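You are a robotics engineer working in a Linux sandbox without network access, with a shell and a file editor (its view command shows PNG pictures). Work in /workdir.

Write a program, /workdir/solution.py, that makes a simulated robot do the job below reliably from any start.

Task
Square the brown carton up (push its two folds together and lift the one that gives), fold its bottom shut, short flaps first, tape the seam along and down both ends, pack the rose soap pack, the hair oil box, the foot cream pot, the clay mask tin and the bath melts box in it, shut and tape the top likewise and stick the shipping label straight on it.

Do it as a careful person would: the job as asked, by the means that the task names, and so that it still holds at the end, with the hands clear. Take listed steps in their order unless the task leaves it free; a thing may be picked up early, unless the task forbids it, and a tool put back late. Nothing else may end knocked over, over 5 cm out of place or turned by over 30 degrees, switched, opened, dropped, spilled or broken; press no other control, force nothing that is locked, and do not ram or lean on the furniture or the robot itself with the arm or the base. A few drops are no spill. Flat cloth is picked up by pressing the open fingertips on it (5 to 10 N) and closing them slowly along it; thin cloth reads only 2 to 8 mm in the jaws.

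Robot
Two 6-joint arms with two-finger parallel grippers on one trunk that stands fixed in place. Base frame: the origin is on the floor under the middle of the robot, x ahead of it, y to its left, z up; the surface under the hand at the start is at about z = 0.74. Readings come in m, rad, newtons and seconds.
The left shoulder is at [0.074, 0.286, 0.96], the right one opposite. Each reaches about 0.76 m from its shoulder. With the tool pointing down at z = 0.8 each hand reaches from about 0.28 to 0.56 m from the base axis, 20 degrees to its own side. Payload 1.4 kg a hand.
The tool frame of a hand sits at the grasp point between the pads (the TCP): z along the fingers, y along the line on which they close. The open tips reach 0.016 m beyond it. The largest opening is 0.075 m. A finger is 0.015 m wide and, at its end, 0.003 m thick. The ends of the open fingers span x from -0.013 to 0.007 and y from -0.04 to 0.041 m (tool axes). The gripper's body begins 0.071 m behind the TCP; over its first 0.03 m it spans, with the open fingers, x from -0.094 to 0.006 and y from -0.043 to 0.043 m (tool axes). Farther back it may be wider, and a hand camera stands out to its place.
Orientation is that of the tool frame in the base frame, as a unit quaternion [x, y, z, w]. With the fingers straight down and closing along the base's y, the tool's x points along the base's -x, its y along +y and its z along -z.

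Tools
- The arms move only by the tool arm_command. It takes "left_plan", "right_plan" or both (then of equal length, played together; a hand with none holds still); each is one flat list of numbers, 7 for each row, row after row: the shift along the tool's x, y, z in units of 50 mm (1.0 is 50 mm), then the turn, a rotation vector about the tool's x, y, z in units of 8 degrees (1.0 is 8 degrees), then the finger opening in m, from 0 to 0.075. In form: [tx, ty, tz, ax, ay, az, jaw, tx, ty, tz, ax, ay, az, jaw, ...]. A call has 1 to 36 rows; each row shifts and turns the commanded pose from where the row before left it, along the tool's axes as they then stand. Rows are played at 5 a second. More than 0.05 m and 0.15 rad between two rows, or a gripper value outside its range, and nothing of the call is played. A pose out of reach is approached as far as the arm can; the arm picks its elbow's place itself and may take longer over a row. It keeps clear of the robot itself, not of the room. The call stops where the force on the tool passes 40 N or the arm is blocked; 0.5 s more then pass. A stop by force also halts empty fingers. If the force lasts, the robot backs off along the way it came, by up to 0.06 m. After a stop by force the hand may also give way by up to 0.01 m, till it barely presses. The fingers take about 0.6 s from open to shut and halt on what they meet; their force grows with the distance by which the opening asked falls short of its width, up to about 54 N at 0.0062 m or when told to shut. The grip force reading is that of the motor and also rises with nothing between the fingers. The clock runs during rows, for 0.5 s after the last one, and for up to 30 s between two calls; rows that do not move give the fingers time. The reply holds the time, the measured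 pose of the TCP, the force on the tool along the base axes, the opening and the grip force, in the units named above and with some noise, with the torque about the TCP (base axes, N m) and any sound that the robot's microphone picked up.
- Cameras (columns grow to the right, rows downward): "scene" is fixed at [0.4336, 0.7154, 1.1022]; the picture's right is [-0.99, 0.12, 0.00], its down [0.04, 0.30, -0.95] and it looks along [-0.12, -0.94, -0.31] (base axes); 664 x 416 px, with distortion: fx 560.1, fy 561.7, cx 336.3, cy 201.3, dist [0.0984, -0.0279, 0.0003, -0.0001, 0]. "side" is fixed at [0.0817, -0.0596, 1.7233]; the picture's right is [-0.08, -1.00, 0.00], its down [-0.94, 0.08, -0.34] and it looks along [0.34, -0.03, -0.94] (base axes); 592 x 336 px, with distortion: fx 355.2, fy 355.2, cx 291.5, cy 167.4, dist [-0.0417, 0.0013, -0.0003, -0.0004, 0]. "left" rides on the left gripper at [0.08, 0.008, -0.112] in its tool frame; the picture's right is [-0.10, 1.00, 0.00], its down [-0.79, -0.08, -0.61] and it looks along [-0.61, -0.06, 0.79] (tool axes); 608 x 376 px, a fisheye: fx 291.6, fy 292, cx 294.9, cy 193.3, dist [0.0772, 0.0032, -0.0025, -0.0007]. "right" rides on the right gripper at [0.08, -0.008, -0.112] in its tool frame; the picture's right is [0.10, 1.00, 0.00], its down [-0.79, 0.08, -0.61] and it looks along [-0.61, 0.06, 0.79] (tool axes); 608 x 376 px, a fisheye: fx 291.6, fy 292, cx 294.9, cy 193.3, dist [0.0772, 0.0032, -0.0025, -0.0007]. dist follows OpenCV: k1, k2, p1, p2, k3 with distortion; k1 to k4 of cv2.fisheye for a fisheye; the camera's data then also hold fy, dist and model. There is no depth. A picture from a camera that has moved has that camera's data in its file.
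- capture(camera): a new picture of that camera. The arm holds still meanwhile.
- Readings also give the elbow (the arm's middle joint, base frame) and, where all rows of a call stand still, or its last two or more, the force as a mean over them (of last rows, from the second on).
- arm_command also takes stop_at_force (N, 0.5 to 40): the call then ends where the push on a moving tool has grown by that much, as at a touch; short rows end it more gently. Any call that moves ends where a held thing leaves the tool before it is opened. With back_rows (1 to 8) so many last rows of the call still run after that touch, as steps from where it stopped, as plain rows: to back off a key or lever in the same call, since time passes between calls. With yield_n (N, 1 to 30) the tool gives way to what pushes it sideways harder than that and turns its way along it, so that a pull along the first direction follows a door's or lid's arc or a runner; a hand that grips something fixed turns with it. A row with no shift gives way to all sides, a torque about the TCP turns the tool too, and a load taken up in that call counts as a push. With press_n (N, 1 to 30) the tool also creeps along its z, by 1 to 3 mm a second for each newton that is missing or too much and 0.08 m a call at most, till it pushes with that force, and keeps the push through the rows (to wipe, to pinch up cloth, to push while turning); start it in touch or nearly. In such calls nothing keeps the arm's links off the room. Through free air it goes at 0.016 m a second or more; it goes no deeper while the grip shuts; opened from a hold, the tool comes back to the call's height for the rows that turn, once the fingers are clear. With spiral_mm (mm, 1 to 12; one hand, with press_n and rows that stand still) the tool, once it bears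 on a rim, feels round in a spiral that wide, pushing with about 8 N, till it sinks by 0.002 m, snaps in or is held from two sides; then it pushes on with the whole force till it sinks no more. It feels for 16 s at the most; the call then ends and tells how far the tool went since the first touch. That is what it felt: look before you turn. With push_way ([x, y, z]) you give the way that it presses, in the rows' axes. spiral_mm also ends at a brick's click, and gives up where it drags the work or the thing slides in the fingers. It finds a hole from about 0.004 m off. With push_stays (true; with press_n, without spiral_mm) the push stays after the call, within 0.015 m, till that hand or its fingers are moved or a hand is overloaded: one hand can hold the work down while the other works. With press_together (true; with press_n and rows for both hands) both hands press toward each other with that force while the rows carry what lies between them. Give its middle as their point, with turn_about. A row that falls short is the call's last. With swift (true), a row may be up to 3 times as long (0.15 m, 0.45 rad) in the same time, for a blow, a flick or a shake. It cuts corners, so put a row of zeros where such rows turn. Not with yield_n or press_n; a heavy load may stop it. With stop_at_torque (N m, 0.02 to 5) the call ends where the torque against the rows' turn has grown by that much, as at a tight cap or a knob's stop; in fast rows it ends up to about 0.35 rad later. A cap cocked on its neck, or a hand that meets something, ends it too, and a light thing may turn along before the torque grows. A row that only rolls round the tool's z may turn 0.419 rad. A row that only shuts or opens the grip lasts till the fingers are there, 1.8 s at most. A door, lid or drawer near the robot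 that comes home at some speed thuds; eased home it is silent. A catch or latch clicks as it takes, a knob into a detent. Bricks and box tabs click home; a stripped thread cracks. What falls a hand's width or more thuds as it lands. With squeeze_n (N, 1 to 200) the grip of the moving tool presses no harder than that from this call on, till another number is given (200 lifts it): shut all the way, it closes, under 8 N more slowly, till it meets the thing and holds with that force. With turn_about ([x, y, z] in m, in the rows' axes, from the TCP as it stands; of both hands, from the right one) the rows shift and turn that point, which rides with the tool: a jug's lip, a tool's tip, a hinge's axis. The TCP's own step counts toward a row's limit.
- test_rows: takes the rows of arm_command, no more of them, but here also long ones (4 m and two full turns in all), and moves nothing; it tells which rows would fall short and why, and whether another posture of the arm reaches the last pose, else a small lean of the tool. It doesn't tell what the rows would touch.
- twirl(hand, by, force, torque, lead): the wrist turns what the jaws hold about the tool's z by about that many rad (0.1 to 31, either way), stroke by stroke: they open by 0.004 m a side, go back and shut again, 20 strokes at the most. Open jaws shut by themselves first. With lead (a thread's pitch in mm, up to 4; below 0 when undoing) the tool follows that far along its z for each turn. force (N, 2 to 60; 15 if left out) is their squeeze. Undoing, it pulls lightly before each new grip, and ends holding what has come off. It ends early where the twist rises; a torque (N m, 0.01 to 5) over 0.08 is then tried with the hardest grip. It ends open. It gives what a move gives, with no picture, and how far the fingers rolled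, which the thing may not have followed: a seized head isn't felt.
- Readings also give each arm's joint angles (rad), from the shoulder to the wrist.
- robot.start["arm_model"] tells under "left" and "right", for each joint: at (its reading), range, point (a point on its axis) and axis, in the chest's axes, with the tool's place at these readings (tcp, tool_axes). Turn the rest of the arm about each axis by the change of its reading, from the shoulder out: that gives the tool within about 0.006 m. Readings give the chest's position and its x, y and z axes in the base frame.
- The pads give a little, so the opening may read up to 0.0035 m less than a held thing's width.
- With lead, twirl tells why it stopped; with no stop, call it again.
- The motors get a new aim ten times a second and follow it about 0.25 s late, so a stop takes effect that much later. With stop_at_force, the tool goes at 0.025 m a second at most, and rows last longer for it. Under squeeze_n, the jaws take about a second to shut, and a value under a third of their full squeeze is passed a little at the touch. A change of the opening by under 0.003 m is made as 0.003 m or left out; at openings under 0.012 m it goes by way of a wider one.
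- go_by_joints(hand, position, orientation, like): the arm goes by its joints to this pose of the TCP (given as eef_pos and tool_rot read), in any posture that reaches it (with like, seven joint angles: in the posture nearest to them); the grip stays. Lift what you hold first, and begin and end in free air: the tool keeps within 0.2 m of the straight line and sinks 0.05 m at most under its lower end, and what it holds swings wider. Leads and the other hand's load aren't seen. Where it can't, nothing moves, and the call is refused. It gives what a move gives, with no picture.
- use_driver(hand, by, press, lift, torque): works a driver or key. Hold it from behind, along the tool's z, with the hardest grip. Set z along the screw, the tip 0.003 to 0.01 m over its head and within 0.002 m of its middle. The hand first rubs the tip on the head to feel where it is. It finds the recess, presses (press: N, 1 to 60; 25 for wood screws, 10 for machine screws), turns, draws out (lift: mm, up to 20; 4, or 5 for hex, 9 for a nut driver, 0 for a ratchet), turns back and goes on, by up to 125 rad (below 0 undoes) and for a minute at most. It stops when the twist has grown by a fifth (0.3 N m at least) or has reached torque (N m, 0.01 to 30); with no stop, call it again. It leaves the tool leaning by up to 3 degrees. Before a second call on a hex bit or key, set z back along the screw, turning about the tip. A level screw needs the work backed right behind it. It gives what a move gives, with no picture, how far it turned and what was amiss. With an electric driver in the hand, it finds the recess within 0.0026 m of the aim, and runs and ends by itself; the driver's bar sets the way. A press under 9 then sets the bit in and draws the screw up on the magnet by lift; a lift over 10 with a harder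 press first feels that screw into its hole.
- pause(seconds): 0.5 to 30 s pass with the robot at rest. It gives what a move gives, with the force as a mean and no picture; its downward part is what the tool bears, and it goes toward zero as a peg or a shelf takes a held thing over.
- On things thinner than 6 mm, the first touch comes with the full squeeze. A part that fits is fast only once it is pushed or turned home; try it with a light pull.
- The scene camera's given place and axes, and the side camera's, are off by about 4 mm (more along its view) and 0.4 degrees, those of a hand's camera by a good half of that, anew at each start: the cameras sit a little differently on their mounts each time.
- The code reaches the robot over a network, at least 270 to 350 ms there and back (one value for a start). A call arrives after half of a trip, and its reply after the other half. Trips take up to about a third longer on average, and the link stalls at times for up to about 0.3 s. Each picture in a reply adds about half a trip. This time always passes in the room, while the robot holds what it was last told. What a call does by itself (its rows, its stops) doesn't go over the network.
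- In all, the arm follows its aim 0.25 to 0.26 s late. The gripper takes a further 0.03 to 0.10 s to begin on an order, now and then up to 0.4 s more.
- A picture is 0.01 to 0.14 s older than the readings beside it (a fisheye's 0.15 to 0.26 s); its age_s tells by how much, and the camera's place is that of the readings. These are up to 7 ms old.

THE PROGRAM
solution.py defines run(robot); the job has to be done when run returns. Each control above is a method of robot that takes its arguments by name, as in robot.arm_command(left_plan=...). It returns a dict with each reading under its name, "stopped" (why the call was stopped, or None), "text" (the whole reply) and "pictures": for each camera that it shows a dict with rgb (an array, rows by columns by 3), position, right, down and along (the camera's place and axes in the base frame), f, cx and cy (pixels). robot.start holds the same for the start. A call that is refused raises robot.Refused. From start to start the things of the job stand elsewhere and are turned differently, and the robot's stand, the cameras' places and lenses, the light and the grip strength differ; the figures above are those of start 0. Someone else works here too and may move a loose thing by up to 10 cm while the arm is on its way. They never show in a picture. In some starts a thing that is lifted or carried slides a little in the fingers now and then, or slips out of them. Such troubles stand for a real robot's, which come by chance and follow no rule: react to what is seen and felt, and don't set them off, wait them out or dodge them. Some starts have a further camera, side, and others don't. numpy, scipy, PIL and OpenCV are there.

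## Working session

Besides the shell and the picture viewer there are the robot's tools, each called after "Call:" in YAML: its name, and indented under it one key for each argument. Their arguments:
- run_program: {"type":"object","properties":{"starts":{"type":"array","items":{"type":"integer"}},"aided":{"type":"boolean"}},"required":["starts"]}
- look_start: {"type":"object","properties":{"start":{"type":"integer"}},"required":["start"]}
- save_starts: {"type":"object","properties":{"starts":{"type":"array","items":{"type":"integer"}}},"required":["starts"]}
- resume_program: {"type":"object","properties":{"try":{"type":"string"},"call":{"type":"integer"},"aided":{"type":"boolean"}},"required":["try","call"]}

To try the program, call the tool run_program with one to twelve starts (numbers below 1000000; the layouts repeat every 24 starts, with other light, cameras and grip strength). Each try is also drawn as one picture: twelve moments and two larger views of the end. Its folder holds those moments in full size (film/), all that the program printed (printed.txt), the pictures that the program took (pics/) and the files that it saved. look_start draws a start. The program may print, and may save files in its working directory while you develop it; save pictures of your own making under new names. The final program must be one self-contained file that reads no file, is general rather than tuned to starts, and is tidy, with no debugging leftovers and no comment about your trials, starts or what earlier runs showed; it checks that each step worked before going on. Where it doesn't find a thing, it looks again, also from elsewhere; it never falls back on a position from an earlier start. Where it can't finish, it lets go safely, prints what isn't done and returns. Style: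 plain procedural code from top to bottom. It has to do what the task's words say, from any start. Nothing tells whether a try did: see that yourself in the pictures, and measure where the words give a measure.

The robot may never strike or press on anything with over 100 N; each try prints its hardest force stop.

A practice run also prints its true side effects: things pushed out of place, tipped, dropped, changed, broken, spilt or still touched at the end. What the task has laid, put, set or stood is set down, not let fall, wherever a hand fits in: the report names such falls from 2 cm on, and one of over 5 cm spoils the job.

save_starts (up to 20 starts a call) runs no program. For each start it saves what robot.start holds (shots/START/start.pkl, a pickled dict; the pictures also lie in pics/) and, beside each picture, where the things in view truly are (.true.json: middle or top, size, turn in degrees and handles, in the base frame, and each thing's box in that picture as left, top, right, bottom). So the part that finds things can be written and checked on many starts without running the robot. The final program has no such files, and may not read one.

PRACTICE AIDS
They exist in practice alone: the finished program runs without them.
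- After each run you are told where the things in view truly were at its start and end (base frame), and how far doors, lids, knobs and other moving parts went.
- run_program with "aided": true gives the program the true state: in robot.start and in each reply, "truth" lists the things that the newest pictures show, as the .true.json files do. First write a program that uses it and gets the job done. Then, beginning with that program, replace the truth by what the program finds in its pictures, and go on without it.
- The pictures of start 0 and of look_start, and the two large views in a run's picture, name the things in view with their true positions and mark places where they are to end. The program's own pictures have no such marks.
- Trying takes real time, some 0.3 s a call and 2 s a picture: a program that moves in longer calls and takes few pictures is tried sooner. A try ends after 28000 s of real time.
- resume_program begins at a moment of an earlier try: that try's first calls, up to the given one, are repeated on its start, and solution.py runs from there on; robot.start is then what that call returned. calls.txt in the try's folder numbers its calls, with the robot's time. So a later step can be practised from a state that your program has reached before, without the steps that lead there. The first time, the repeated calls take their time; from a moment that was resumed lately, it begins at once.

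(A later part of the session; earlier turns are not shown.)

View /workdir/tmp/a.png

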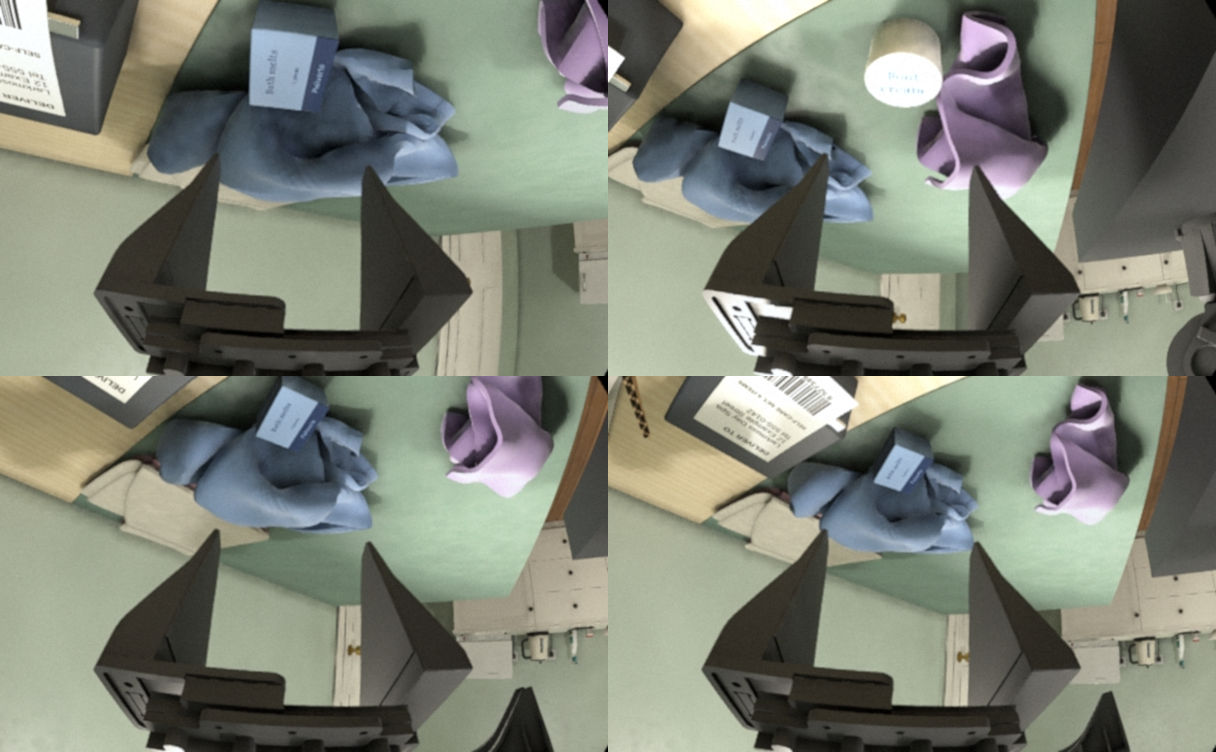

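```bash
cd /workdir; ls src; wc -l src/*; cat src/p3_motion.py
```

```text
dev.py
p1_base.py
p2_world.py
p3_motion.py
p4_vision.py
p5_fit.py
p6_things.py
p7_survey.py
p8_track.py
p9a_square.py
p9b_stand.py
p9c_shut.py
p9d_tape.py
p9e_turn.py
p9f_pack.py
p9g_label.py
p9z_job.py
    85 src/dev.py
   231 src/p1_base.py
   133 src/p2_world.py
   294 src/p3_motion.py
    85 src/p4_vision.py
   199 src/p5_fit.py
   149 src/p6_things.py
   146 src/p7_survey.py
   156 src/p8_track.py
   168 src/p9a_square.py
    82 src/p9b_stand.py
   236 src/p9c_shut.py
   324 src/p9d_tape.py
    34 src/p9e_turn.py
   375 src/p9f_pack.py
    88 src/p9g_label.py
    76 src/p9z_job.py
  2861 total
# -------------------------------------------------------------------- motion

def joints(hand):
    reading = S["reading"]
    T = frame(reading[hand + "_eef_pos"],
              Rotation.from_quat(reading[hand + "_tool_rot"]).as_matrix())
    return solve_arm(hand, T)[0]


def pose(hand):
    return true_chain(hand, joints(hand))[0]


def pushing_point(hand, point, push):
    """Where a point of the tool frame truly is while it pushes, and the arm bends."""
    q = joints(hand)
    bent = np.radians(np.r_[0, S["fault"][hand][18:23]]) * STIFFNESS * giving(hand, q, push, point)
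    return apply(true_chain(hand, q - bent)[0], point)


def width(hand):
    return S["reading"][hand + "_width"]


def force(hand):
    return np.array(S["reading"][hand + "_force"])


def rebase(hand):
    """Take the place where the arm stands as the place where it should be."""
    S["aim"][hand] = pose(hand)
    S["trim"][hand] = np.zeros(6)


def note(reply):
    S["reading"] = reply
    S["heard"] += [line for line in reply["text"].splitlines() if line.startswith("heard")]


def stand_still(hand):
    """Tell an arm to be just where it is, so that it is known what it has been told."""
    reading = S["reading"]
    S["sent"][hand] = chain(hand, joints(hand))[0]
    with contextlib.suppress(S["robot"].Refused):
        note(S["robot"].go_by_joints(hand=hand, position=reading[hand + "_eef_pos"],
                                     orientation=reading[hand + "_tool_rot"],
                                     like=reading[hand + "_joint angles"]))


def after_stop(moving):
    """A stop makes both arms give up their aims. One that was at rest takes its own up again."""
    for hand in HANDS:
        stand_still(hand)
    for hand in HANDS:
        if hand not in moving and apart(S["aim"][hand], pose(hand))[0] > 0.005:
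            goal, S["aim"][hand] = S["aim"][hand], pose(hand)
            move(**{hand: goal})


def false_alarm(why, hands):
    """A flap that slides in the fingers is not lost, a stretched arm misreads its force,
    and a row that falls a little short is good enough."""
    if not why:
        return max(map(float, re.findall(r"short by ([\d.]+) m", S["reading"]["text"])), default=1) < 0.013
    if "left the tool" in why:
        return S["load"] is None
    return "its limit" in why and any(solve_arm(hand, pose(hand))[1] < 0.025 for hand in hands)


def play(paths, **options):
    """Run through joint readings, row by row. Tells whether all rows were played."""
    done, total, alarms = 0, len(next(iter(paths.values()))), 0
    while done < total:
        rows = {}
        for hand, path in paths.items():
            q = np.array(path[done:done + 35])
            q += S["trim"][hand] + giving(hand, q, *S["weight"][hand])
            poses = list(chain(hand, np.clip(q, LOWEST + 0.005, HIGHEST - 0.005))[0])
            rows[hand + "_plan"] = []
            for T in poses:
                step = inverse(S["sent"][hand]) @ T
                shift = step[:3, 3] / 0.05
                spin = Rotation.from_matrix(step[:3, :3]).as_rotvec(degrees=True) / 8
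                shift, spin = (v / max(1, np.linalg.norm(v) / 0.995) for v in (shift, spin))
                rows[hand + "_plan"] += [*shift.tolist(), *spin.tolist(), S["jaw"][hand]]
                S["sent"][hand] = S["sent"][hand] @ nudge(np.r_[shift * 0.05, spin * 8])
        note(S["robot"].arm_command(**rows, **options))
        why = S["reading"]["stopped"] or ""
        #D keep_move(paths, done)
        if not why and "out of reach" not in S["reading"]["text"]:
            done += len(poses)
            continue
        alarms += 1
        goes_on = false_alarm(why, paths) and alarms <= (3 if why else 10)
        row = int(re.search(r"row (\d+)", (why or S["reading"]["text"]) + " row 1")[1])
        done += max(1, min(len(poses) - 1, row - bool(why)))
        if not goes_on:
            for hand in paths:
                rebase(hand)
        if why:
            after_stop(paths)
        else:
            for hand in paths:
                stand_still(hand)
        if not goes_on:
            if "left the tool" in why:
                raise Slipped("a thing has slipped from the fingers")
            return False
    return True


def move(left=None, right=None, step=0.025, **options):
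    """Move one hand or both in straight lines through a pose or a list of poses."""
    ways = {hand: np.reshape(way, (-1, 4, 4))
            for hand, way in zip(HANDS, (left, right)) if way is not None}
    dense, starts = {hand: [] for hand in ways}, dict(S["aim"])
    for goals in zip(*ways.values()):
        sizes = np.array([apart(S["aim"][h], T) for h, T in zip(ways, goals)])
        rows = int((sizes / [step, min(6, step * 400)]).max()) + 1
        for hand, T in zip(ways, goals):
            dense[hand] += [blend(S["aim"][hand], T, (k + 1) / rows) for k in range(rows)]
            S["aim"][hand] = T
    paths = {}
    for hand, poses in dense.items():
        q, room = joints_for(hand, np.array(poses))
        #D check_path(hand, q, room)
        if room.min() < -0.25:
            S["aim"].update(starts)
            raise Failed("a place is out of reach of the %s arm" % hand)
        paths[hand] = np.clip(q, LOWEST, HIGHEST)
    return play(paths, **options)


def settle(*hands, within=0.0015):
    """In free air, trim the joints' aims until the hands are where they should be."""
    for _ in range(2):
        paths = {}
        for hand in hands:
            distance, angle = apart(pose(hand), S["aim"][hand])
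            if distance > within or angle > 1.2:
                q = joints_for(hand, S["aim"][hand])[0]
                trim = S["trim"][hand] + 0.8 * (q - joints(hand))
                S["trim"][hand] = np.clip(trim, -0.04, 0.04)
                paths[hand] = [q, q]
        if paths:
            play(paths)


def go(hand, way, **options):
    """Move in straight lines to a free place and arrive there exactly."""
    done = move(**{hand: way}, **options)
    if done:
        settle(hand)
    return done


def slide(hand, by, **options):
    return move(**{hand: shifted(S["aim"][hand], by)}, **options)


def touch(hand, point, R, spot=(0, 0), push=None):
    """The pose that puts a spot of the fingers' end on a point, and makes it push."""
    T = tip_at(point, R, *spot)
    return T if push is None else loaded(hand, T, push, point)


def reaching(hand, point, R, spot=(0, 0), push=None):
    """As touch, but leaning about the line of the fingertips as far as the reach asks."""
    leans = np.arange(-40, 41)
    options = turn(R[:, 1], leans) @ R
    room = joints_for(hand, tip_at(point, options, *spot))[1]
    best = np.argmax(np.minimum(room, 0.1) - 0.001 * np.abs(leans))
    return touch(hand, point, options[best], spot, push)


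def feel(hand, way, push=7):
    """Go along a way until something is touched. Tells whether it was."""
    return not slide(hand, way, step=0.005, stop_at_force=push)


def grip(hand, opening, squeeze=200):
    S["jaw"][hand] = opening
    note(S["robot"].arm_command(**{hand + "_plan": [0.0] * 6 + [opening]}, squeeze_n=squeeze))
    if S["reading"]["stopped"]:
        rebase(hand)
        after_stop([hand])


def carry(hand, balls=None, newtons=0.0, middle=Z):
    """Note what a hand holds: its balls, its weight and its middle in the tool frame."""
    S["held"][hand], S["weight"][hand] = balls, (newtons * Z, middle)


def wait(seconds):
    note(S["robot"].pause(seconds=seconds))


def joint_line(hand, a, b):
    """Postures from a to b, close enough together to be rows."""
    steps = np.diff(chain(hand, np.linspace(a, b, 21))[0], axis=0)
    shift = np.linalg.norm(steps[:, :3, 3], axis=1).max()
    spin = np.linalg.norm(steps[:, :3, :3], axis=(1, 2)).max() / np.sqrt(2)
    rows = max(20 * shift / 0.035, 20 * spin / 0.135, np.abs(b - a).max() / 0.13)
    return np.linspace(a, b, int(rows) + 2)[1:]


def plan(hand, start, goal, opening, skip):
    """Corner postures of a free way, found by growing a tree from each end."""
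    ends = np.array([start, goal])
    tight = clearance(hand, ends, opening, skip) - 0.003

    def free(a, b):
        q = joint_line(hand, a, b)
        needed = (tight + 0.04 * cdist(q, ends)).min(1)
        return (clearance(hand, q, opening, skip) > np.minimum(needed, 0.025)).all()

    def way_back(tree, k):
        return [] if k is None else [tree[k][0]] + way_back(tree, tree[k][1])

    def nearest(tree, q):
        return int(cdist([q], [node for node, _ in tree]).argmin())

    random = np.random.default_rng(0)
    trees = [[(start, None)], [(goal, None)]]
    way = [start, goal] if free(start, goal) else None
    for k in range(1500):
        if way:
            break
        mine, theirs = trees[k % 2], trees[1 - k % 2]
        middle = start + (goal - start) * random.random() - [0, 0.15, 0.1, 0, 0, 0]
        sample = np.clip(random.normal(middle, 0.3 + k / 1500), LOWEST + 0.05, HIGHEST - 0.05)
        sample[2] = max(sample[2], 0.4)
        i = nearest(mine, sample)
        towards = sample - mine[i][0]
        q = mine[i][0] + towards * min(1, random.uniform(0.1, 0.8) / np.linalg.norm(towards))
        if free(mine[i][0], q):
            mine.append((q, i))
            j = nearest(theirs, q)
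            if free(q, theirs[j][0]):
                way = way_back(mine, len(mine) - 1)[::-1] + way_back(theirs, j)
                way = way[::-1] if k % 2 else way
    if not way:
        raise Failed("no free way for the %s arm" % hand)
    corners = [0]
    while corners[-1] < len(way) - 1:
        i = corners[-1]
        corners.append(next(j for j in range(len(way) - 1, i, -1)
                            if j == i + 1 or free(way[i], way[j])))
    return [way[i] for i in corners]


def travel(hand, goal, opening=None, skip=(), exact=True):
    """Go round everything to a pose in free air."""
    end, room = joints_for(hand, goal)
    if room < -0.1:
        raise Failed("a place is out of reach of the %s arm" % hand)
    widest = max(width(hand), S["jaw"][hand], opening or 0)
    if opening is not None:
        S["jaw"][hand] = opening
    for _ in range(3):
        start = joints_for(hand, S["aim"][hand])[0]
        corners = plan(hand, start, np.clip(end, LOWEST, HIGHEST), widest, skip)
        path = [q for a, b in zip(corners, corners[1:]) for q in (*joint_line(hand, a, b), b)]
        S["aim"][hand] = goal
        #D log("travel", hand, len(corners), "corners", len(path), "rows")
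        if play({hand: path}):
            if exact:
                settle(hand)
            return
        slide(hand, 0.02 * Z)
    raise Failed("the %s arm is held up on its way" % hand)


def park(hand):
    """Take a hand out of the way and out of the pictures."""
    T = frame([0.24, 0.42 * SIDE[hand], 1.03], pointing([0.3, 0.1 * SIDE[hand], -1], -X))
    if apart(S["aim"][hand], T)[0] > 0.02:
        travel(hand, T, exact=False)


def begin(robot):
    S.clear()
    S.update(robot=robot, reading=robot.start, heard=[], things={}, room=[], places={},
             sent={}, aim={}, trim={}, mount={}, fixed={}, white={}, load=None, shape=None,
             fault=dict.fromkeys(robot.start["pictures"], np.zeros(6)),
             jaw=dict.fromkeys(HANDS, OPEN), held=dict.fromkeys(HANDS),
             weight=dict.fromkeys(HANDS, (0 * Z, Z)))
    S["fault"].update(left=USUAL_FAULT, right=USUAL_FAULT)
    for hand in HANDS:
        rebase(hand)
        S["sent"][hand] = chain(hand, joints(hand))[0]
        S["mount"][hand] = inverse(pose(hand)) @ given_frame(robot.start["pictures"][hand])
```

```bash
cd /workdir; cat src/p9c_shut.py; cat src/p9f_pack.py
```

```text
# ------------------------------------------------------------ shutting the flaps

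NEAR, RIGHT, FAR, LEFT = range(4)


def hinge(k):
    """The middle of an upper flap's hinge, and the way in which it shuts."""
    u, v = axes()
    inward = (v, -u, -v, u)[k]
    out = (HALF_WIDTH, HALF_LENGTH)[k % 2] + BOARD / 2
    return at(0, 0, hinge_height() - 0.004 * (k % 2)) - out * inward, inward


def on_flap(hand, k, angle, reach, R, spot=(0, 0), push=0, aside=0 * X):
    """The fingers' end on the outer face of an upper flap that is folded by an angle."""
    middle, inward = hinge(k)
    normal = cos(angle) * inward - sin(angle) * Z
    point = middle + aside + reach * (sin(angle) * inward + cos(angle) * Z) - 0.003 * normal
    return reaching(hand, point, R, spot, push * normal)


def from_left(lean):
    u = axes()[0]
    return pointing(sin(lean) * u - cos(lean) * Z, -u)


def from_near(lean):
    v = axes()[1]
    return pointing(sin(lean) * v - cos(lean) * Z, -v)


def short_flap_grip(k, angle, rise=0.0, shift=0.0):
    """The right fingers on the top of a short flap that is folded by an angle."""
    middle = hinge(k)[0] + shift * axes()[0]
    T = reaching("right", middle + (0.042 + rise) * Z, from_near(26))
    return turned(T, middle, axes()[1], angle if k == LEFT else -angle)


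def left_folder(angle, reach, push=0):
    lean, x = np.interp(angle, [30, 90], [45, 31]), np.interp(angle, [22, 67], [-0.008, 0.007])
    return on_flap("left", LEFT, angle, reach, from_left(lean), (x, 0), push)


def right_folder(angle, reach, push=0):
    return on_flap("right", RIGHT, angle, reach, from_near(10), (0, 0), push, 0.005 * axes()[1])


def long_flap_grip(k, angle, back=0.0):
    rise = 90 + (angle if k == NEAR else -angle)
    slant = 30 if S["lower"][0] else 15
    return flap_grip(hinge(k)[0], S["places"]["carton"][2], rise, slant, -0.095, 0.047, back)


def across_short_flaps(rise=0.0, t=-0.008, s=-0.055, out=20):
    """The right fingers lying over both short flaps."""
    u = axes()[0]
    R = turn(u, out) @ pointing(-sin(35) * u - cos(35) * Z, -u)
    t -= 0.5 * rise * np.tan(np.radians(out))
    return reaching("right", at(s, t, hinge_height() - 0.002 + rise), R, (-0.008, 0))


def presser(k, rise, push=0):
    """The shut right fingers over a long flap."""
    point = at(0.02, 0.032 if k == FAR else -0.032, hinge_height() + 0.003 + rise)
    return reaching("right", point, from_near(12), push=-push * Z)


def astride_seam(rise, down=0, s=-0.08):
    """The open left fingertips on both long flaps."""
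    point = at(s, 0, hinge_height() + 0.002 + rise)
    return reaching("left", point, from_left(55), (0.007, 0), -down * Z)


def flap_angles():
    return S["places"]["carton"][4:]


def see_flaps(hands, **ranges):
    """Look at the carton after some flaps were folded to within ranges of angles."""
    values = S["places"]["carton"].copy()
    scan = [(4 + WALLS.index(name), range(low, high + 1, 8)) for name, (low, high) in ranges.items()]
    for k, choices in scan:
        values[k] = np.median(choices)
    expect(standing, *values)
    see_carton(*hands, scan=scan)


def fold_short_flaps():
    """Both hands fold the short flaps in, each pushing against the other."""
    def hovers():
        return {"left": left_folder(flap_angles()[LEFT] - 12, 0.125),
                "right": right_folder(flap_angles()[RIGHT] - 12, 0.125)}

    approach(hovers, 0.0)
    arcs = [np.linspace(flap_angles()[k] - 22, 75, 9) for k in (LEFT, RIGHT)]
    move(left_folder(arcs[0][0], 0.085), right_folder(arcs[1][0], 0.085))
    move([left_folder(angle, 0.06, 3) for angle in arcs[0][1:]],
         [right_folder(angle, 0.06, 3) for angle in arcs[1][1:]], step=0.015)
    crease_short_flaps()


def crease_short_flaps():
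    """Bend both short flaps well past level, so that they stay low."""
    move([left_folder(angle, 0.05, 4) for angle in (90, 105, 122)],
         [right_folder(angle, 0.05, 4) for angle in (90, 105, 125)], step=0.015)
    #D show("deep"); tru()
    wait(10)
    move([left_folder(90, 0.05), left_folder(45, 0.07), left_folder(5, 0.12)],
         [right_folder(90, 0.05), right_folder(45, 0.08), right_folder(25, 0.13)])
    see_flaps(HANDS, left=(-3, 85), right=(-3, 85))
    if min(flap_angles()[[LEFT, RIGHT]]) < 40:
        raise Failed("the short flaps are not folded")


def press_down(k):
    """The right hand takes a half shut long flap over from the left one and shuts it."""
    go("right", presser(k, 0.045))
    move(right=presser(k, 0.024, 4), step=0.01)
    grip("left", 0.01)
    move(left=long_flap_grip(k, 62, 0.06))
    move(right=presser(k, 0, 10), step=0.01)


def grip_long_flap(k):
    for _ in range(3):
        approach(lambda: {"left": long_flap_grip(k, flap_angles()[k], 0.07)}, 0.04)
        go("left", long_flap_grip(k, flap_angles()[k]))
        grip("left", 0.0)
        if width("left") > 0.0012:
            return
        let_flap_go()
    raise Failed("a long flap cannot be gripped")


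def bring_back():
    """Draw the standing carton back to its work place, if it has got away from there."""
    if S["shape"] is standing and flap_angles()[FAR] < 65 and astray():
        park("right")
        grip_long_flap(FAR)
        values = S["places"]["carton"]
        go("left", flat(*S["work place"]) @ inverse(flat(*values[:3])) @ S["aim"]["left"], step=0.012)
        expect(standing, *S["work place"], *values[3:])
        let_flap_go()
        see_carton("left")


def fold_far_flap():
    """The left hand folds the far flap, while the right one keeps the short flaps down."""
    grip_long_flap(FAR)
    move(left=long_flap_grip(FAR, -8))
    travel("right", across_short_flaps(0.09, s=-0.025), 0.0, exact=False)
    go("right", across_short_flaps(0.05))
    move(right=across_short_flaps(), step=0.015)
    settle("right")
    #D show("chord"); tru()
    move(left=long_flap_grip(FAR, 45))
    move(right=[across_short_flaps(0.03, -0.012), across_short_flaps(0.095, -0.012, -0.035, 35)])
    move(left=long_flap_grip(FAR, 62))
    move(right=presser(FAR, 0.08))
    press_down(FAR)


def fold_long_flaps():
    if flap_angles()[FAR] < 30:
        fold_far_flap()
    else:
        travel("right", presser(FAR, 0.08), 0.0)
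        move(right=presser(FAR, 0, 10), step=0.01)
    see_flaps(("left",), far=(90, 90), left=(90, 90), right=(90, 90))
    grip_long_flap(NEAR)
    move(left=[long_flap_grip(NEAR, angle) for angle in np.linspace(flap_angles()[NEAR], 62, 5)])
    move(right=[presser(FAR, 0.075), presser(NEAR, 0.075)])
    press_down(NEAR)
    wait(5)
    move(right=presser(NEAR, 0.1))
    see_flaps(HANDS, near=(3, 67), far=(3, 67))
    if min(flap_angles()[[NEAR, FAR]]) < 30:
        raise Failed("the long flaps are not folded")


def hold_seam():
    for _ in range(2):
        travel("left", astride_seam(0.07, s=-0.1), 0.07, exact=False)
        go("left", astride_seam(0.062))
        move(left=astride_seam(0, 18), step=0.012)
        #D show("astride"); tru()
        see_flaps(("right",), near=(43, 91), far=(43, 91))
        if min(flap_angles()[[NEAR, FAR]]) > 75:
            return
        move(left=[astride_seam(0.01), astride_seam(0.07)])
    raise Failed("the long flaps do not stay down")


def grip_short_flap(k):
    approach(lambda: {"right": short_flap_grip(k, flap_angles()[k], 0.07)}, 0.05)
    go("right", short_flap_grip(k, flap_angles()[k]))
    grip("right", 0.0)


def bend_short_flap(k, first):
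    """Bend the gripped flap in. A push on an unbent flap would fold the carton flat again."""
    move(right=[short_flap_grip(k, angle) for angle in np.linspace(first, 56, 5)[1:]], step=0.012)
    #D show("bent"); tru()
    wait(3)
    move(right=[short_flap_grip(k, angle) for angle in (44, 32)], step=0.012)
    grip("right", 0.03)
    move(right=short_flap_grip(k, 28, 0.07))
    see_flaps(("right",), **{WALLS[k]: (3, 43)})


def square_by_flaps():
    """With the far flap in the left hand, bring the right wall to a right angle."""
    x, y, yaw, shear, *upper = S["places"]["carton"]
    skew = HALF_WIDTH * cos(shear)
    expect(standing, *at(skew, 0, 0)[:2], yaw, 90, *upper)
    move(right=short_flap_grip(RIGHT, 0, 0, 0.7 * skew), step=0.008)
    go("right", short_flap_grip(RIGHT, 0))
    move(right=[short_flap_grip(RIGHT, angle) for angle in (11, 22)], step=0.008)
    #D show("begun"); tru()
    let_flap_go()
    park("left")


def fold_first_short_flaps():
    if S["shape"] is lying:
        stand_up(*work_place(0.37))
        grip_short_flap(RIGHT)
        square_by_flaps()
        bend_short_flap(RIGHT, 22)
    for k in (RIGHT, LEFT):
        if flap_angles()[k] < 15:
            grip_short_flap(k)
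            bend_short_flap(k, flap_angles()[k])
    fold_short_flaps()


# ---------------------------------------------------------------------- packing

SLOTS = {"rose soap pack": (0.053, 0.031), "hair oil box": (-0.046, 0.038),
         "foot cream pot": (-0.065, -0.03), "clay mask tin": (-0.004, -0.028),
         "bath melts box": (0.061, -0.033)}
FLOOR = TABLE + 0.009


def spreader(k, angle, reach=0.055):
    """Shut fingers on the inner face of a short flap."""
    hand, R = ("left", from_left(24)) if k == LEFT else ("right", from_near(8))
    middle, inward = hinge(k)
    normal = cos(angle) * inward - sin(angle) * Z
    point = middle + reach * (sin(angle) * inward + cos(angle) * Z) + 0.003 * normal
    return reaching(hand, point, R, (0.007 * (k == LEFT), 0), -4 * (angle < 0) * normal)


def near_flap_grip(angle, reach=0.055):
    u, v = axes()
    along = cos(angle) * Z + sin(angle) * v
    return frame(hinge(NEAR)[0] + 0.04 * u + reach * along, pointing(-along, -u))


def spread_long_flaps():
    """With the far flap in the left hand, bend both long flaps outward."""
    def bend(*parts):
        move([turned(held, hinge(FAR)[0], axes()[0], -40 * part) for part in parts],
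             [near_flap_grip(-16 * part) for part in parts], step=0.012)

    held = turned(S["aim"]["left"], hinge(FAR)[0], axes()[0], -flap_angles()[FAR])
    travel("right", near_flap_grip(flap_angles()[NEAR], 0.12), 0.05, exact=False)
    go("right", near_flap_grip(flap_angles()[NEAR]))
    grip("right", 0.0)
    bend(0.33, 0.67, 1)
    #D show("long spread"); tru()
    wait(5)
    bend(0.55)
    grip("right", 0.03)
    move(right=near_flap_grip(-9, 0.13))
    let_flap_go()
    see_flaps(HANDS, near=(-16, 0), far=(-30, -6))


def spread_short_flaps():
    """Bend the short flaps outward, to make room for a hand in the carton."""
    approach(lambda: {"left": spreader(LEFT, 8, 0.12), "right": spreader(RIGHT, 8, 0.12)}, 0.0)
    move(spreader(LEFT, 15), spreader(RIGHT, 15))
    settle(*HANDS)
    move(*[[spreader(k, angle) for angle in range(0, -65, -16)] for k in (LEFT, RIGHT)], step=0.012)
    #D show("spread"); tru()
    wait(5)
    move(*[[spreader(k, -45), spreader(k, -15, 0.07), spreader(k, -10, 0.13)] for k in (LEFT, RIGHT)])
    see_flaps(HANDS, left=(-62, -14), right=(-62, -14))


def hold_of(name, spin, lean, short=0.0):
    """The hand on a good, in the good's frame: turned about it, leaning, and short of its middle."""
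    height = GOODS[name][0][2]
    low = max(0.3 * height, 0.008 + 0.008 * abs(sin(lean)), 0.033 + 0.085 * sin(lean) - 0.135 * cos(lean))
    tip = np.array([(0.62 * height - low) * np.tan(np.radians(lean)) - short, 0, low])
    return flat(0, 0, spin) @ tip_at(tip, pointing(sin(lean) * X - cos(lean) * Z, -X))


def spins_of(name):
    (length, _, _), is_round, _ = GOODS[name]
    return range(0, 360, 20 if is_round else 90 if length < 0.06 else 180)


def span_of(name, hold):
    """How wide a good is between the jaws."""
    (length, across, _), is_round, _ = GOODS[name]
    along, sideways = np.abs(hold[:2, 1])
    if is_round:
        return length
    return min(length * along + across * sideways, (across + 0.035 * along) / (sideways + 1e-6))


def good_balls(name, hold):
    (length, across, height), is_round, _ = GOODS[name]
    x, y = (length - height) / 2, (across - height) / 2
    middles = ring(0, 0, height / 2, x, y, 6) if is_round else grid([-x, 0, x], [-y, y], [height / 2])
    return put(inverse(hold), np.c_[middles, np.full(6, height / 2)])


def hover(T, rise=0.06):
    return shifted(T, rise * Z - 0.3 * rise * T[..., :3, 2])


def taking_ease(hand, name, places, holds, opening=None):
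    """How comfortably a hand takes a good from each place (x, y, yaw) with each hold."""
    poses = flat(*np.transpose(places), TABLE)[:, None] @ np.array(holds)
    poses = np.stack([poses, hover(poses)], -3)
    q, room = joints_for(hand, poses)
    score = 0.2 * room.min(-1)
    some = score > -0.01
    if some.any():
        opening = min(OPEN, GOODS[name][0][1] + 0.024) if opening is None else opening
        gaps = clearance(hand, q[some], opening, (name, "table", "arm")).min(-1)
        cameras = apply(poses[some][:, 0], [0.085, 0, -0.119])[:, 2] - 0.022 - TABLE
        score[some] = np.min([score[some], gaps, cameras], 0)
    return score


def in_slot(name, lean, rise=0.0):
    """The right hand with a good in the carton, leaning toward the nearer end and the nearer side."""
    s, t = SLOTS[name]
    T = flat(*at(s, t, 0)[:2], S["places"]["carton"][2], FLOOR + 0.005 + rise)
    T = T @ frame(R=turn(X, 12 * np.sign(t)) @ turn(Z, 180 * (s < 0))) @ hold_of(name, 0, lean)
    return T if rise < 0.15 else reaching("right", apply(T, 0.016 * Z), T[:3, :3])


def slot_leans(name):
    """The least and the greatest lean with which the right hand fits in."""
    leans = np.arange(-12, 41, 4)
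    poses = [[in_slot(name, lean, rise) for rise in (0.008, 0.04, 0.08, 0.11)] for lean in leans]
    score = ease("right", poses, GOODS[name][0][1] + 0.004, ("arm", "table", *GOODS)).min(1)
    return leans[score > min(0.004, score.max() - 0.002)][[0, -1]]


def holds_for(name, leans, spins=None):
    return [hold_of(name, spin, lean) for lean in leans for spin in spins or spins_of(name)]


def any_holds(name):
    """All holds on a good, the better ones first."""
    leans = 15, 0, 30, 40, 47, 54
    if GOODS[name][1]:
        return holds_for(name, leans)
    holds = [hold_of(name, spin + skew, lean, short) for skew in (0, 12, -12, 24, -24)
             for short in (0, 0.21 * GOODS[name][0][0]) for lean in leans for spin in spins_of(name)]
    return [hold for hold in holds if span_of(name, hold) < 0.066]


def best_ease(hand, name, holds):
    return taking_ease(hand, name, [S["places"][name]], holds).max()


def free_spots(name, hands, leans, margin):
    """Free places for a good, and how comfortably some hand could take it from there."""
    spots = grid(np.arange(S["edge"] + 0.06, 0.6, 0.025), np.arange(-0.3, 0.23, 0.025))
    balls = np.c_[spots, np.full((len(spots), 2), [TABLE + 0.03, np.hypot(*GOODS[name][0][:2]) / 2])]
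    spots = spots[(block_gap(balls[:, None], all_but(name)) > 0.012)
                  & (block_gap(balls[:, None], S["things"]["carton"]) > margin)]
    places = np.array([(*spot, yaw) for spot in spots for yaw in range(0, 360, 30)]).reshape(-1, 3)
    holds = holds_for(name, leans, [0])
    rating = np.max([taking_ease(hand, name, places, holds).max(1) for hand in hands], 0)
    rating = rating.reshape(len(spots), *((12, 1) if GOODS[name][1] else (2, 6)))
    return places, np.broadcast_to(rating.max(1, keepdims=True), rating.shape).ravel()


def plan_shift(name, places, rating, holds, opening=None):
    """How comfortably a good can be brought to one of some rated places, and how: hand, hold, place."""
    rating = np.minimum(rating, 0.02) - 0.005 * np.hypot(*(places - S["places"][name])[:, :2].T)
    best = (-1.0, None)
    for hand in HANDS:
        taking = taking_ease(hand, name, [S["places"][name]], holds, opening)[0].clip(max=0.018)
        taking -= 0.004 * np.arange(len(holds)) / len(holds)
        for k in np.argsort(-taking)[:10]:
            some = rating > best[0] + 0.001
            if taking[k] > best[0] + 0.001 and some.any():
                score = taking_ease(hand, name, places[some], [holds[k]], opening)[:, 0]
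                score = np.minimum(score, rating[some])
                if min(score.max(), taking[k]) > best[0]:
                    best = min(score.max(), taking[k]), (hand, holds[k], places[some][score.argmax()])
    return best


def finger_holds(name, way):
    """Shut fingers that move a good along a way: from behind it, or nearly upright on its top."""
    top, way = GOODS[name][0][2], turn(Z, -S["places"][name][2]) @ unit(way)
    holds = []
    for behind, leans in ((True, (25, 45, 58, 68)), (False, (10, 28))):
        for roll, lean in grid((0, 60, -60), leans):
            R = turn(Z, np.arange(0, 360, 20)) @ pointing(sin(lean) * X - cos(lean) * Z, -X) @ turn(Z, roll)
            if not behind:
                holds += list(tip_at((top + 0.005) * Z - 0.22 * GOODS[name][0][1] * way, R))
                continue
            spots = (top - 0.004) * Z - np.arange(0.022, 0.08, 0.003)[:, None, None] * way
            options = frame(spots - R @ [0, 0, 0.016 - 0.009 / cos(lean)], R)
            gaps = block_gap(put(options, hand_balls(0.0)[:30]), good_blocks(name, 0, 0, 0, 0))
            holds += list(options[(gaps > 0.001).argmax(0), range(len(R))])
    return holds


def plan_drag(name):
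    """As plan_shift, for a fingertip that moves a good over the table to where it can be gripped."""
    here, best = S["places"][name], (-1.0, None)
    for way in ring(0, 0, 0, 1, 1, 16):
        ways = np.outer([0.035, 0.06, 0.09], way)
        passing = flat(*(here + np.linspace(0.4, 1, 4)[:, None, None] * ways).T, TABLE)
        free = block_gap(put(passing, good_balls(name, np.eye(4))), all_but(name)).min(1) > 0.004
        places = here + ways[free & (here[0] + ways[:, 0] > S["edge"] + 0.05)]
        if len(places):
            rating = np.min([np.max([taking_ease(hand, name, places + off * X, any_holds(name)).max(1)
                                     for hand in HANDS], 0) for off in (0, 0.012)], 0)
            if rating.max() > best[0]:
                best = max(best, plan_shift(name, places, rating, finger_holds(name, way), 0.0),
                           key=lambda each: each[0])
    return best


def plan_bringing(name, spots):
    """A shift of a good to one of some spots or, if that is too tight, a drag: ease, step and how."""
    score, how = plan_shift(name, *spots, any_holds(name))
    if score < 0:
        dragged, way = plan_drag(name)
        if dragged > score + 0.002:
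            return dragged, drag_good, way
    return score, shift_good, how


def plan_gathering(name):
    """The step that a good needs now, if it would be hard to reach beside the open carton."""
    things, place = dict(S["things"]), S["places"]["carton"]
    S["lower"] = (90, 90, 90, 90)
    first = standing(*work_place(0.37), 90, 0, 0, 0, 0)
    future = standing(*work_place(0.42, 0.08), 90, -8, -40, -22, -40)
    S["things"] = {key: things[key] for key in things if key not in GOODS} | {"carton": future}
    balls = put(flat(*S["places"][name], TABLE), good_balls(name, np.eye(4)))
    spots = None
    if (block_gap(balls, first + future + flat_carton(*place[:3])) < 0.008
            or max(best_ease(hand, name, any_holds(name)) for hand in HANDS) < 0.008):
        S["things"] = things | {"carton": first + future + flat_carton(*place[:3])}
        spots = free_spots(name, HANDS, (15, 35), 0.045)
    S["things"], S["lower"] = things, (0, 0, 0, 0)
    return plan_bringing(name, spots) if spots else (0.0, None, None)


def packing_holds(name):
    least, most = slot_leans(name)
    return holds_for(name, (*np.linspace(least, most, 3)[[1, 0, 2]], most + 6, least - 6))


def plan_packing(name):
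    """How comfortably a good can be taken for packing, and the step that it needs first."""
    best = best_ease("right", name, packing_holds(name)), None, None
    if best[0] < 0.008:
        other = plan_bringing(name, free_spots(name, ["right"], slot_leans(name), 0.03))
        if other[0] > best[0] + 0.002:
            return other
    return best


def take_good(hand, name, holds):
    """Pick a good up with the best of some holds, and tell which."""
    chosen = []

    def hovers():
        score = np.minimum(taking_ease(hand, name, [S["places"][name]], holds)[0], 0.012)
        chosen[:] = [holds[np.argmax(score - 0.004 * np.arange(len(holds)) / len(holds))]]
        return {hand: hover(flat(*S["places"][name], TABLE) @ chosen[0], 0.07)}

    for _ in range(3):
        approach(hovers, OPEN, name)
        hovers()
        hold = chosen[0]
        T = flat(*S["places"][name], TABLE) @ hold
        S["jaw"][hand] = min(OPEN, span_of(name, hold) + 0.024)
        go(hand, hover(T, 0.04))
        go(hand, T, step=0.015)
        grip(hand, 0.0, 25)
        if min(abs(width(hand) + 0.001 - size) for size in GOODS[name][0]) < 0.006:
            del S["things"][name]
            S["load"] = name, hand, hold
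            carry(hand, good_balls(name, hold), 0.8)
            move(**{hand: hover(T, 0.07)})
            return hold
        grip(hand, OPEN)
        move(**{hand: hover(T, 0.07)})
    raise Failed("the %s cannot be gripped" % name)


def set_down(hand, T, wider):
    """Lower what is held till it stands, near a pose, and open the fingers by some more."""
    go(hand, shifted(T, 0.012 * Z), step=0.015)
    for _ in range(2):
        if pose(hand)[2, 3] > T[2, 3] + 0.003:
            feel(hand, (T[2, 3] - 0.008 - pose(hand)[2, 3]) * Z, 8)
    #D log("   off", np.round(1000 * (pose(hand) - T)[:3, 3]))
    S["load"] = None
    carry(hand)
    grip(hand, min(OPEN, width(hand) + wider))


def lay_good(name, hand, hold, place):
    T = flat(*place, TABLE) @ hold
    travel(hand, hover(T, 0.06), exact=False)
    set_down(hand, T, 0.02)
    remember(name, place + [0, 0, 0 if GOODS[name][1] else wrap(heading(hold @ frame(R=turn(Z, 90))), 90)])
    move(**{hand: hover(T, 0.07)})


def shift_good(name, hand, hold, place):
    park(OTHER[hand])
    take_good(hand, name, [hold])
    lay_good(name, hand, hold, place)


def drag_good(name, hand, hold, place):
    way = place - S["places"][name]
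    park(OTHER[hand])
    travel(hand, hover(flat(*S["places"][name], TABLE) @ hold), 0.0, exact=False)
    if see_thing(name, hand):
        return
    T = flat(*S["places"][name], TABLE) @ hold
    tip = apply(T, 0.016 * Z)
    down = 8 * Z * (tip[2] > TABLE + GOODS[name][0][2])
    go(hand, shifted(T, 0.75e-3 * down))
    move(**{hand: [loaded(hand, T, -down, tip),
                   loaded(hand, shifted(T, way), 3 * unit(way) - down, tip + way)]}, step=0.008)
    #D show("dragged")
    move(**{hand: [shifted(T, 0.9 * way + 0.01 * Z), hover(shifted(T, 0.9 * way))]})
    remember(name, S["places"][name] + way)
    see_thing(name, hand)


def gather_goods():
    """Bring the goods that the standing carton would cut off to better places."""
    for name in sorted(GOODS, key=lambda name: -S["places"][name][0]):
        for _ in range(3):
            score, step, how = plan_gathering(name)
            #D step and log("gather", name, "%.3f" % score, step.__name__, how and (how[0], how[2]))
            if not how or score < -0.012:
                break
            step(name, *how)


def open_for_packing():
    if S["shape"] is lying:
        stand_up(*work_place(0.42, 0.08))
    else:
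        grip_long_flap(FAR)
    spread_long_flaps()
    spread_short_flaps()


def fell_in(name):
    """Whether a good that was lost over the open carton is gone from the table."""
    s, t, _ = apply(inverse(flat(*S["places"]["carton"][:3])), S["places"][name] * [1, 1, 0])
    if abs(s) > HALF_LENGTH + 0.04 or abs(t) > HALF_WIDTH + 0.02:
        return False
    try:
        see_thing(name)
    except Failed:
        del S["things"][name]
    return name not in S["things"]


def pack_good(name):
    if name not in S["things"] or fell_in(name):
        return
    for _ in range(4):
        score, step, how = plan_packing(name)
        #D log("pack", name, slot_leans(name), "%.3f" % score, how and (step.__name__, how[0], how[2]))
        if score < -0.006:
            raise Failed("the %s is out of reach" % name)
        if not how:
            break
        step(name, *how)
    park("left")
    hold = take_good("right", name, packing_holds(name))
    lean = -np.degrees(np.arcsin(hold[2, 0]))
    lean = np.clip(lean, *slot_leans(name))
    travel("right", in_slot(name, lean, 0.19), exact=False)
    see_carton("right")
    go("right", in_slot(name, lean, 0.18))
    go("right", [in_slot(name, lean, rise) for rise in (0.11, 0.055)])
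    T = in_slot(name, lean)
    if width("right") < 0.02:
        raise Slipped("the %s has left the fingers" % name)
    set_down("right", T, 0.008)
    move(right=[shifted(T, -0.035 * T[:3, 2]), *[in_slot(name, lean, rise) for rise in (0.07, 0.11, 0.18)]])
    #D tru("right"); log("     good", good_truth(name))
```

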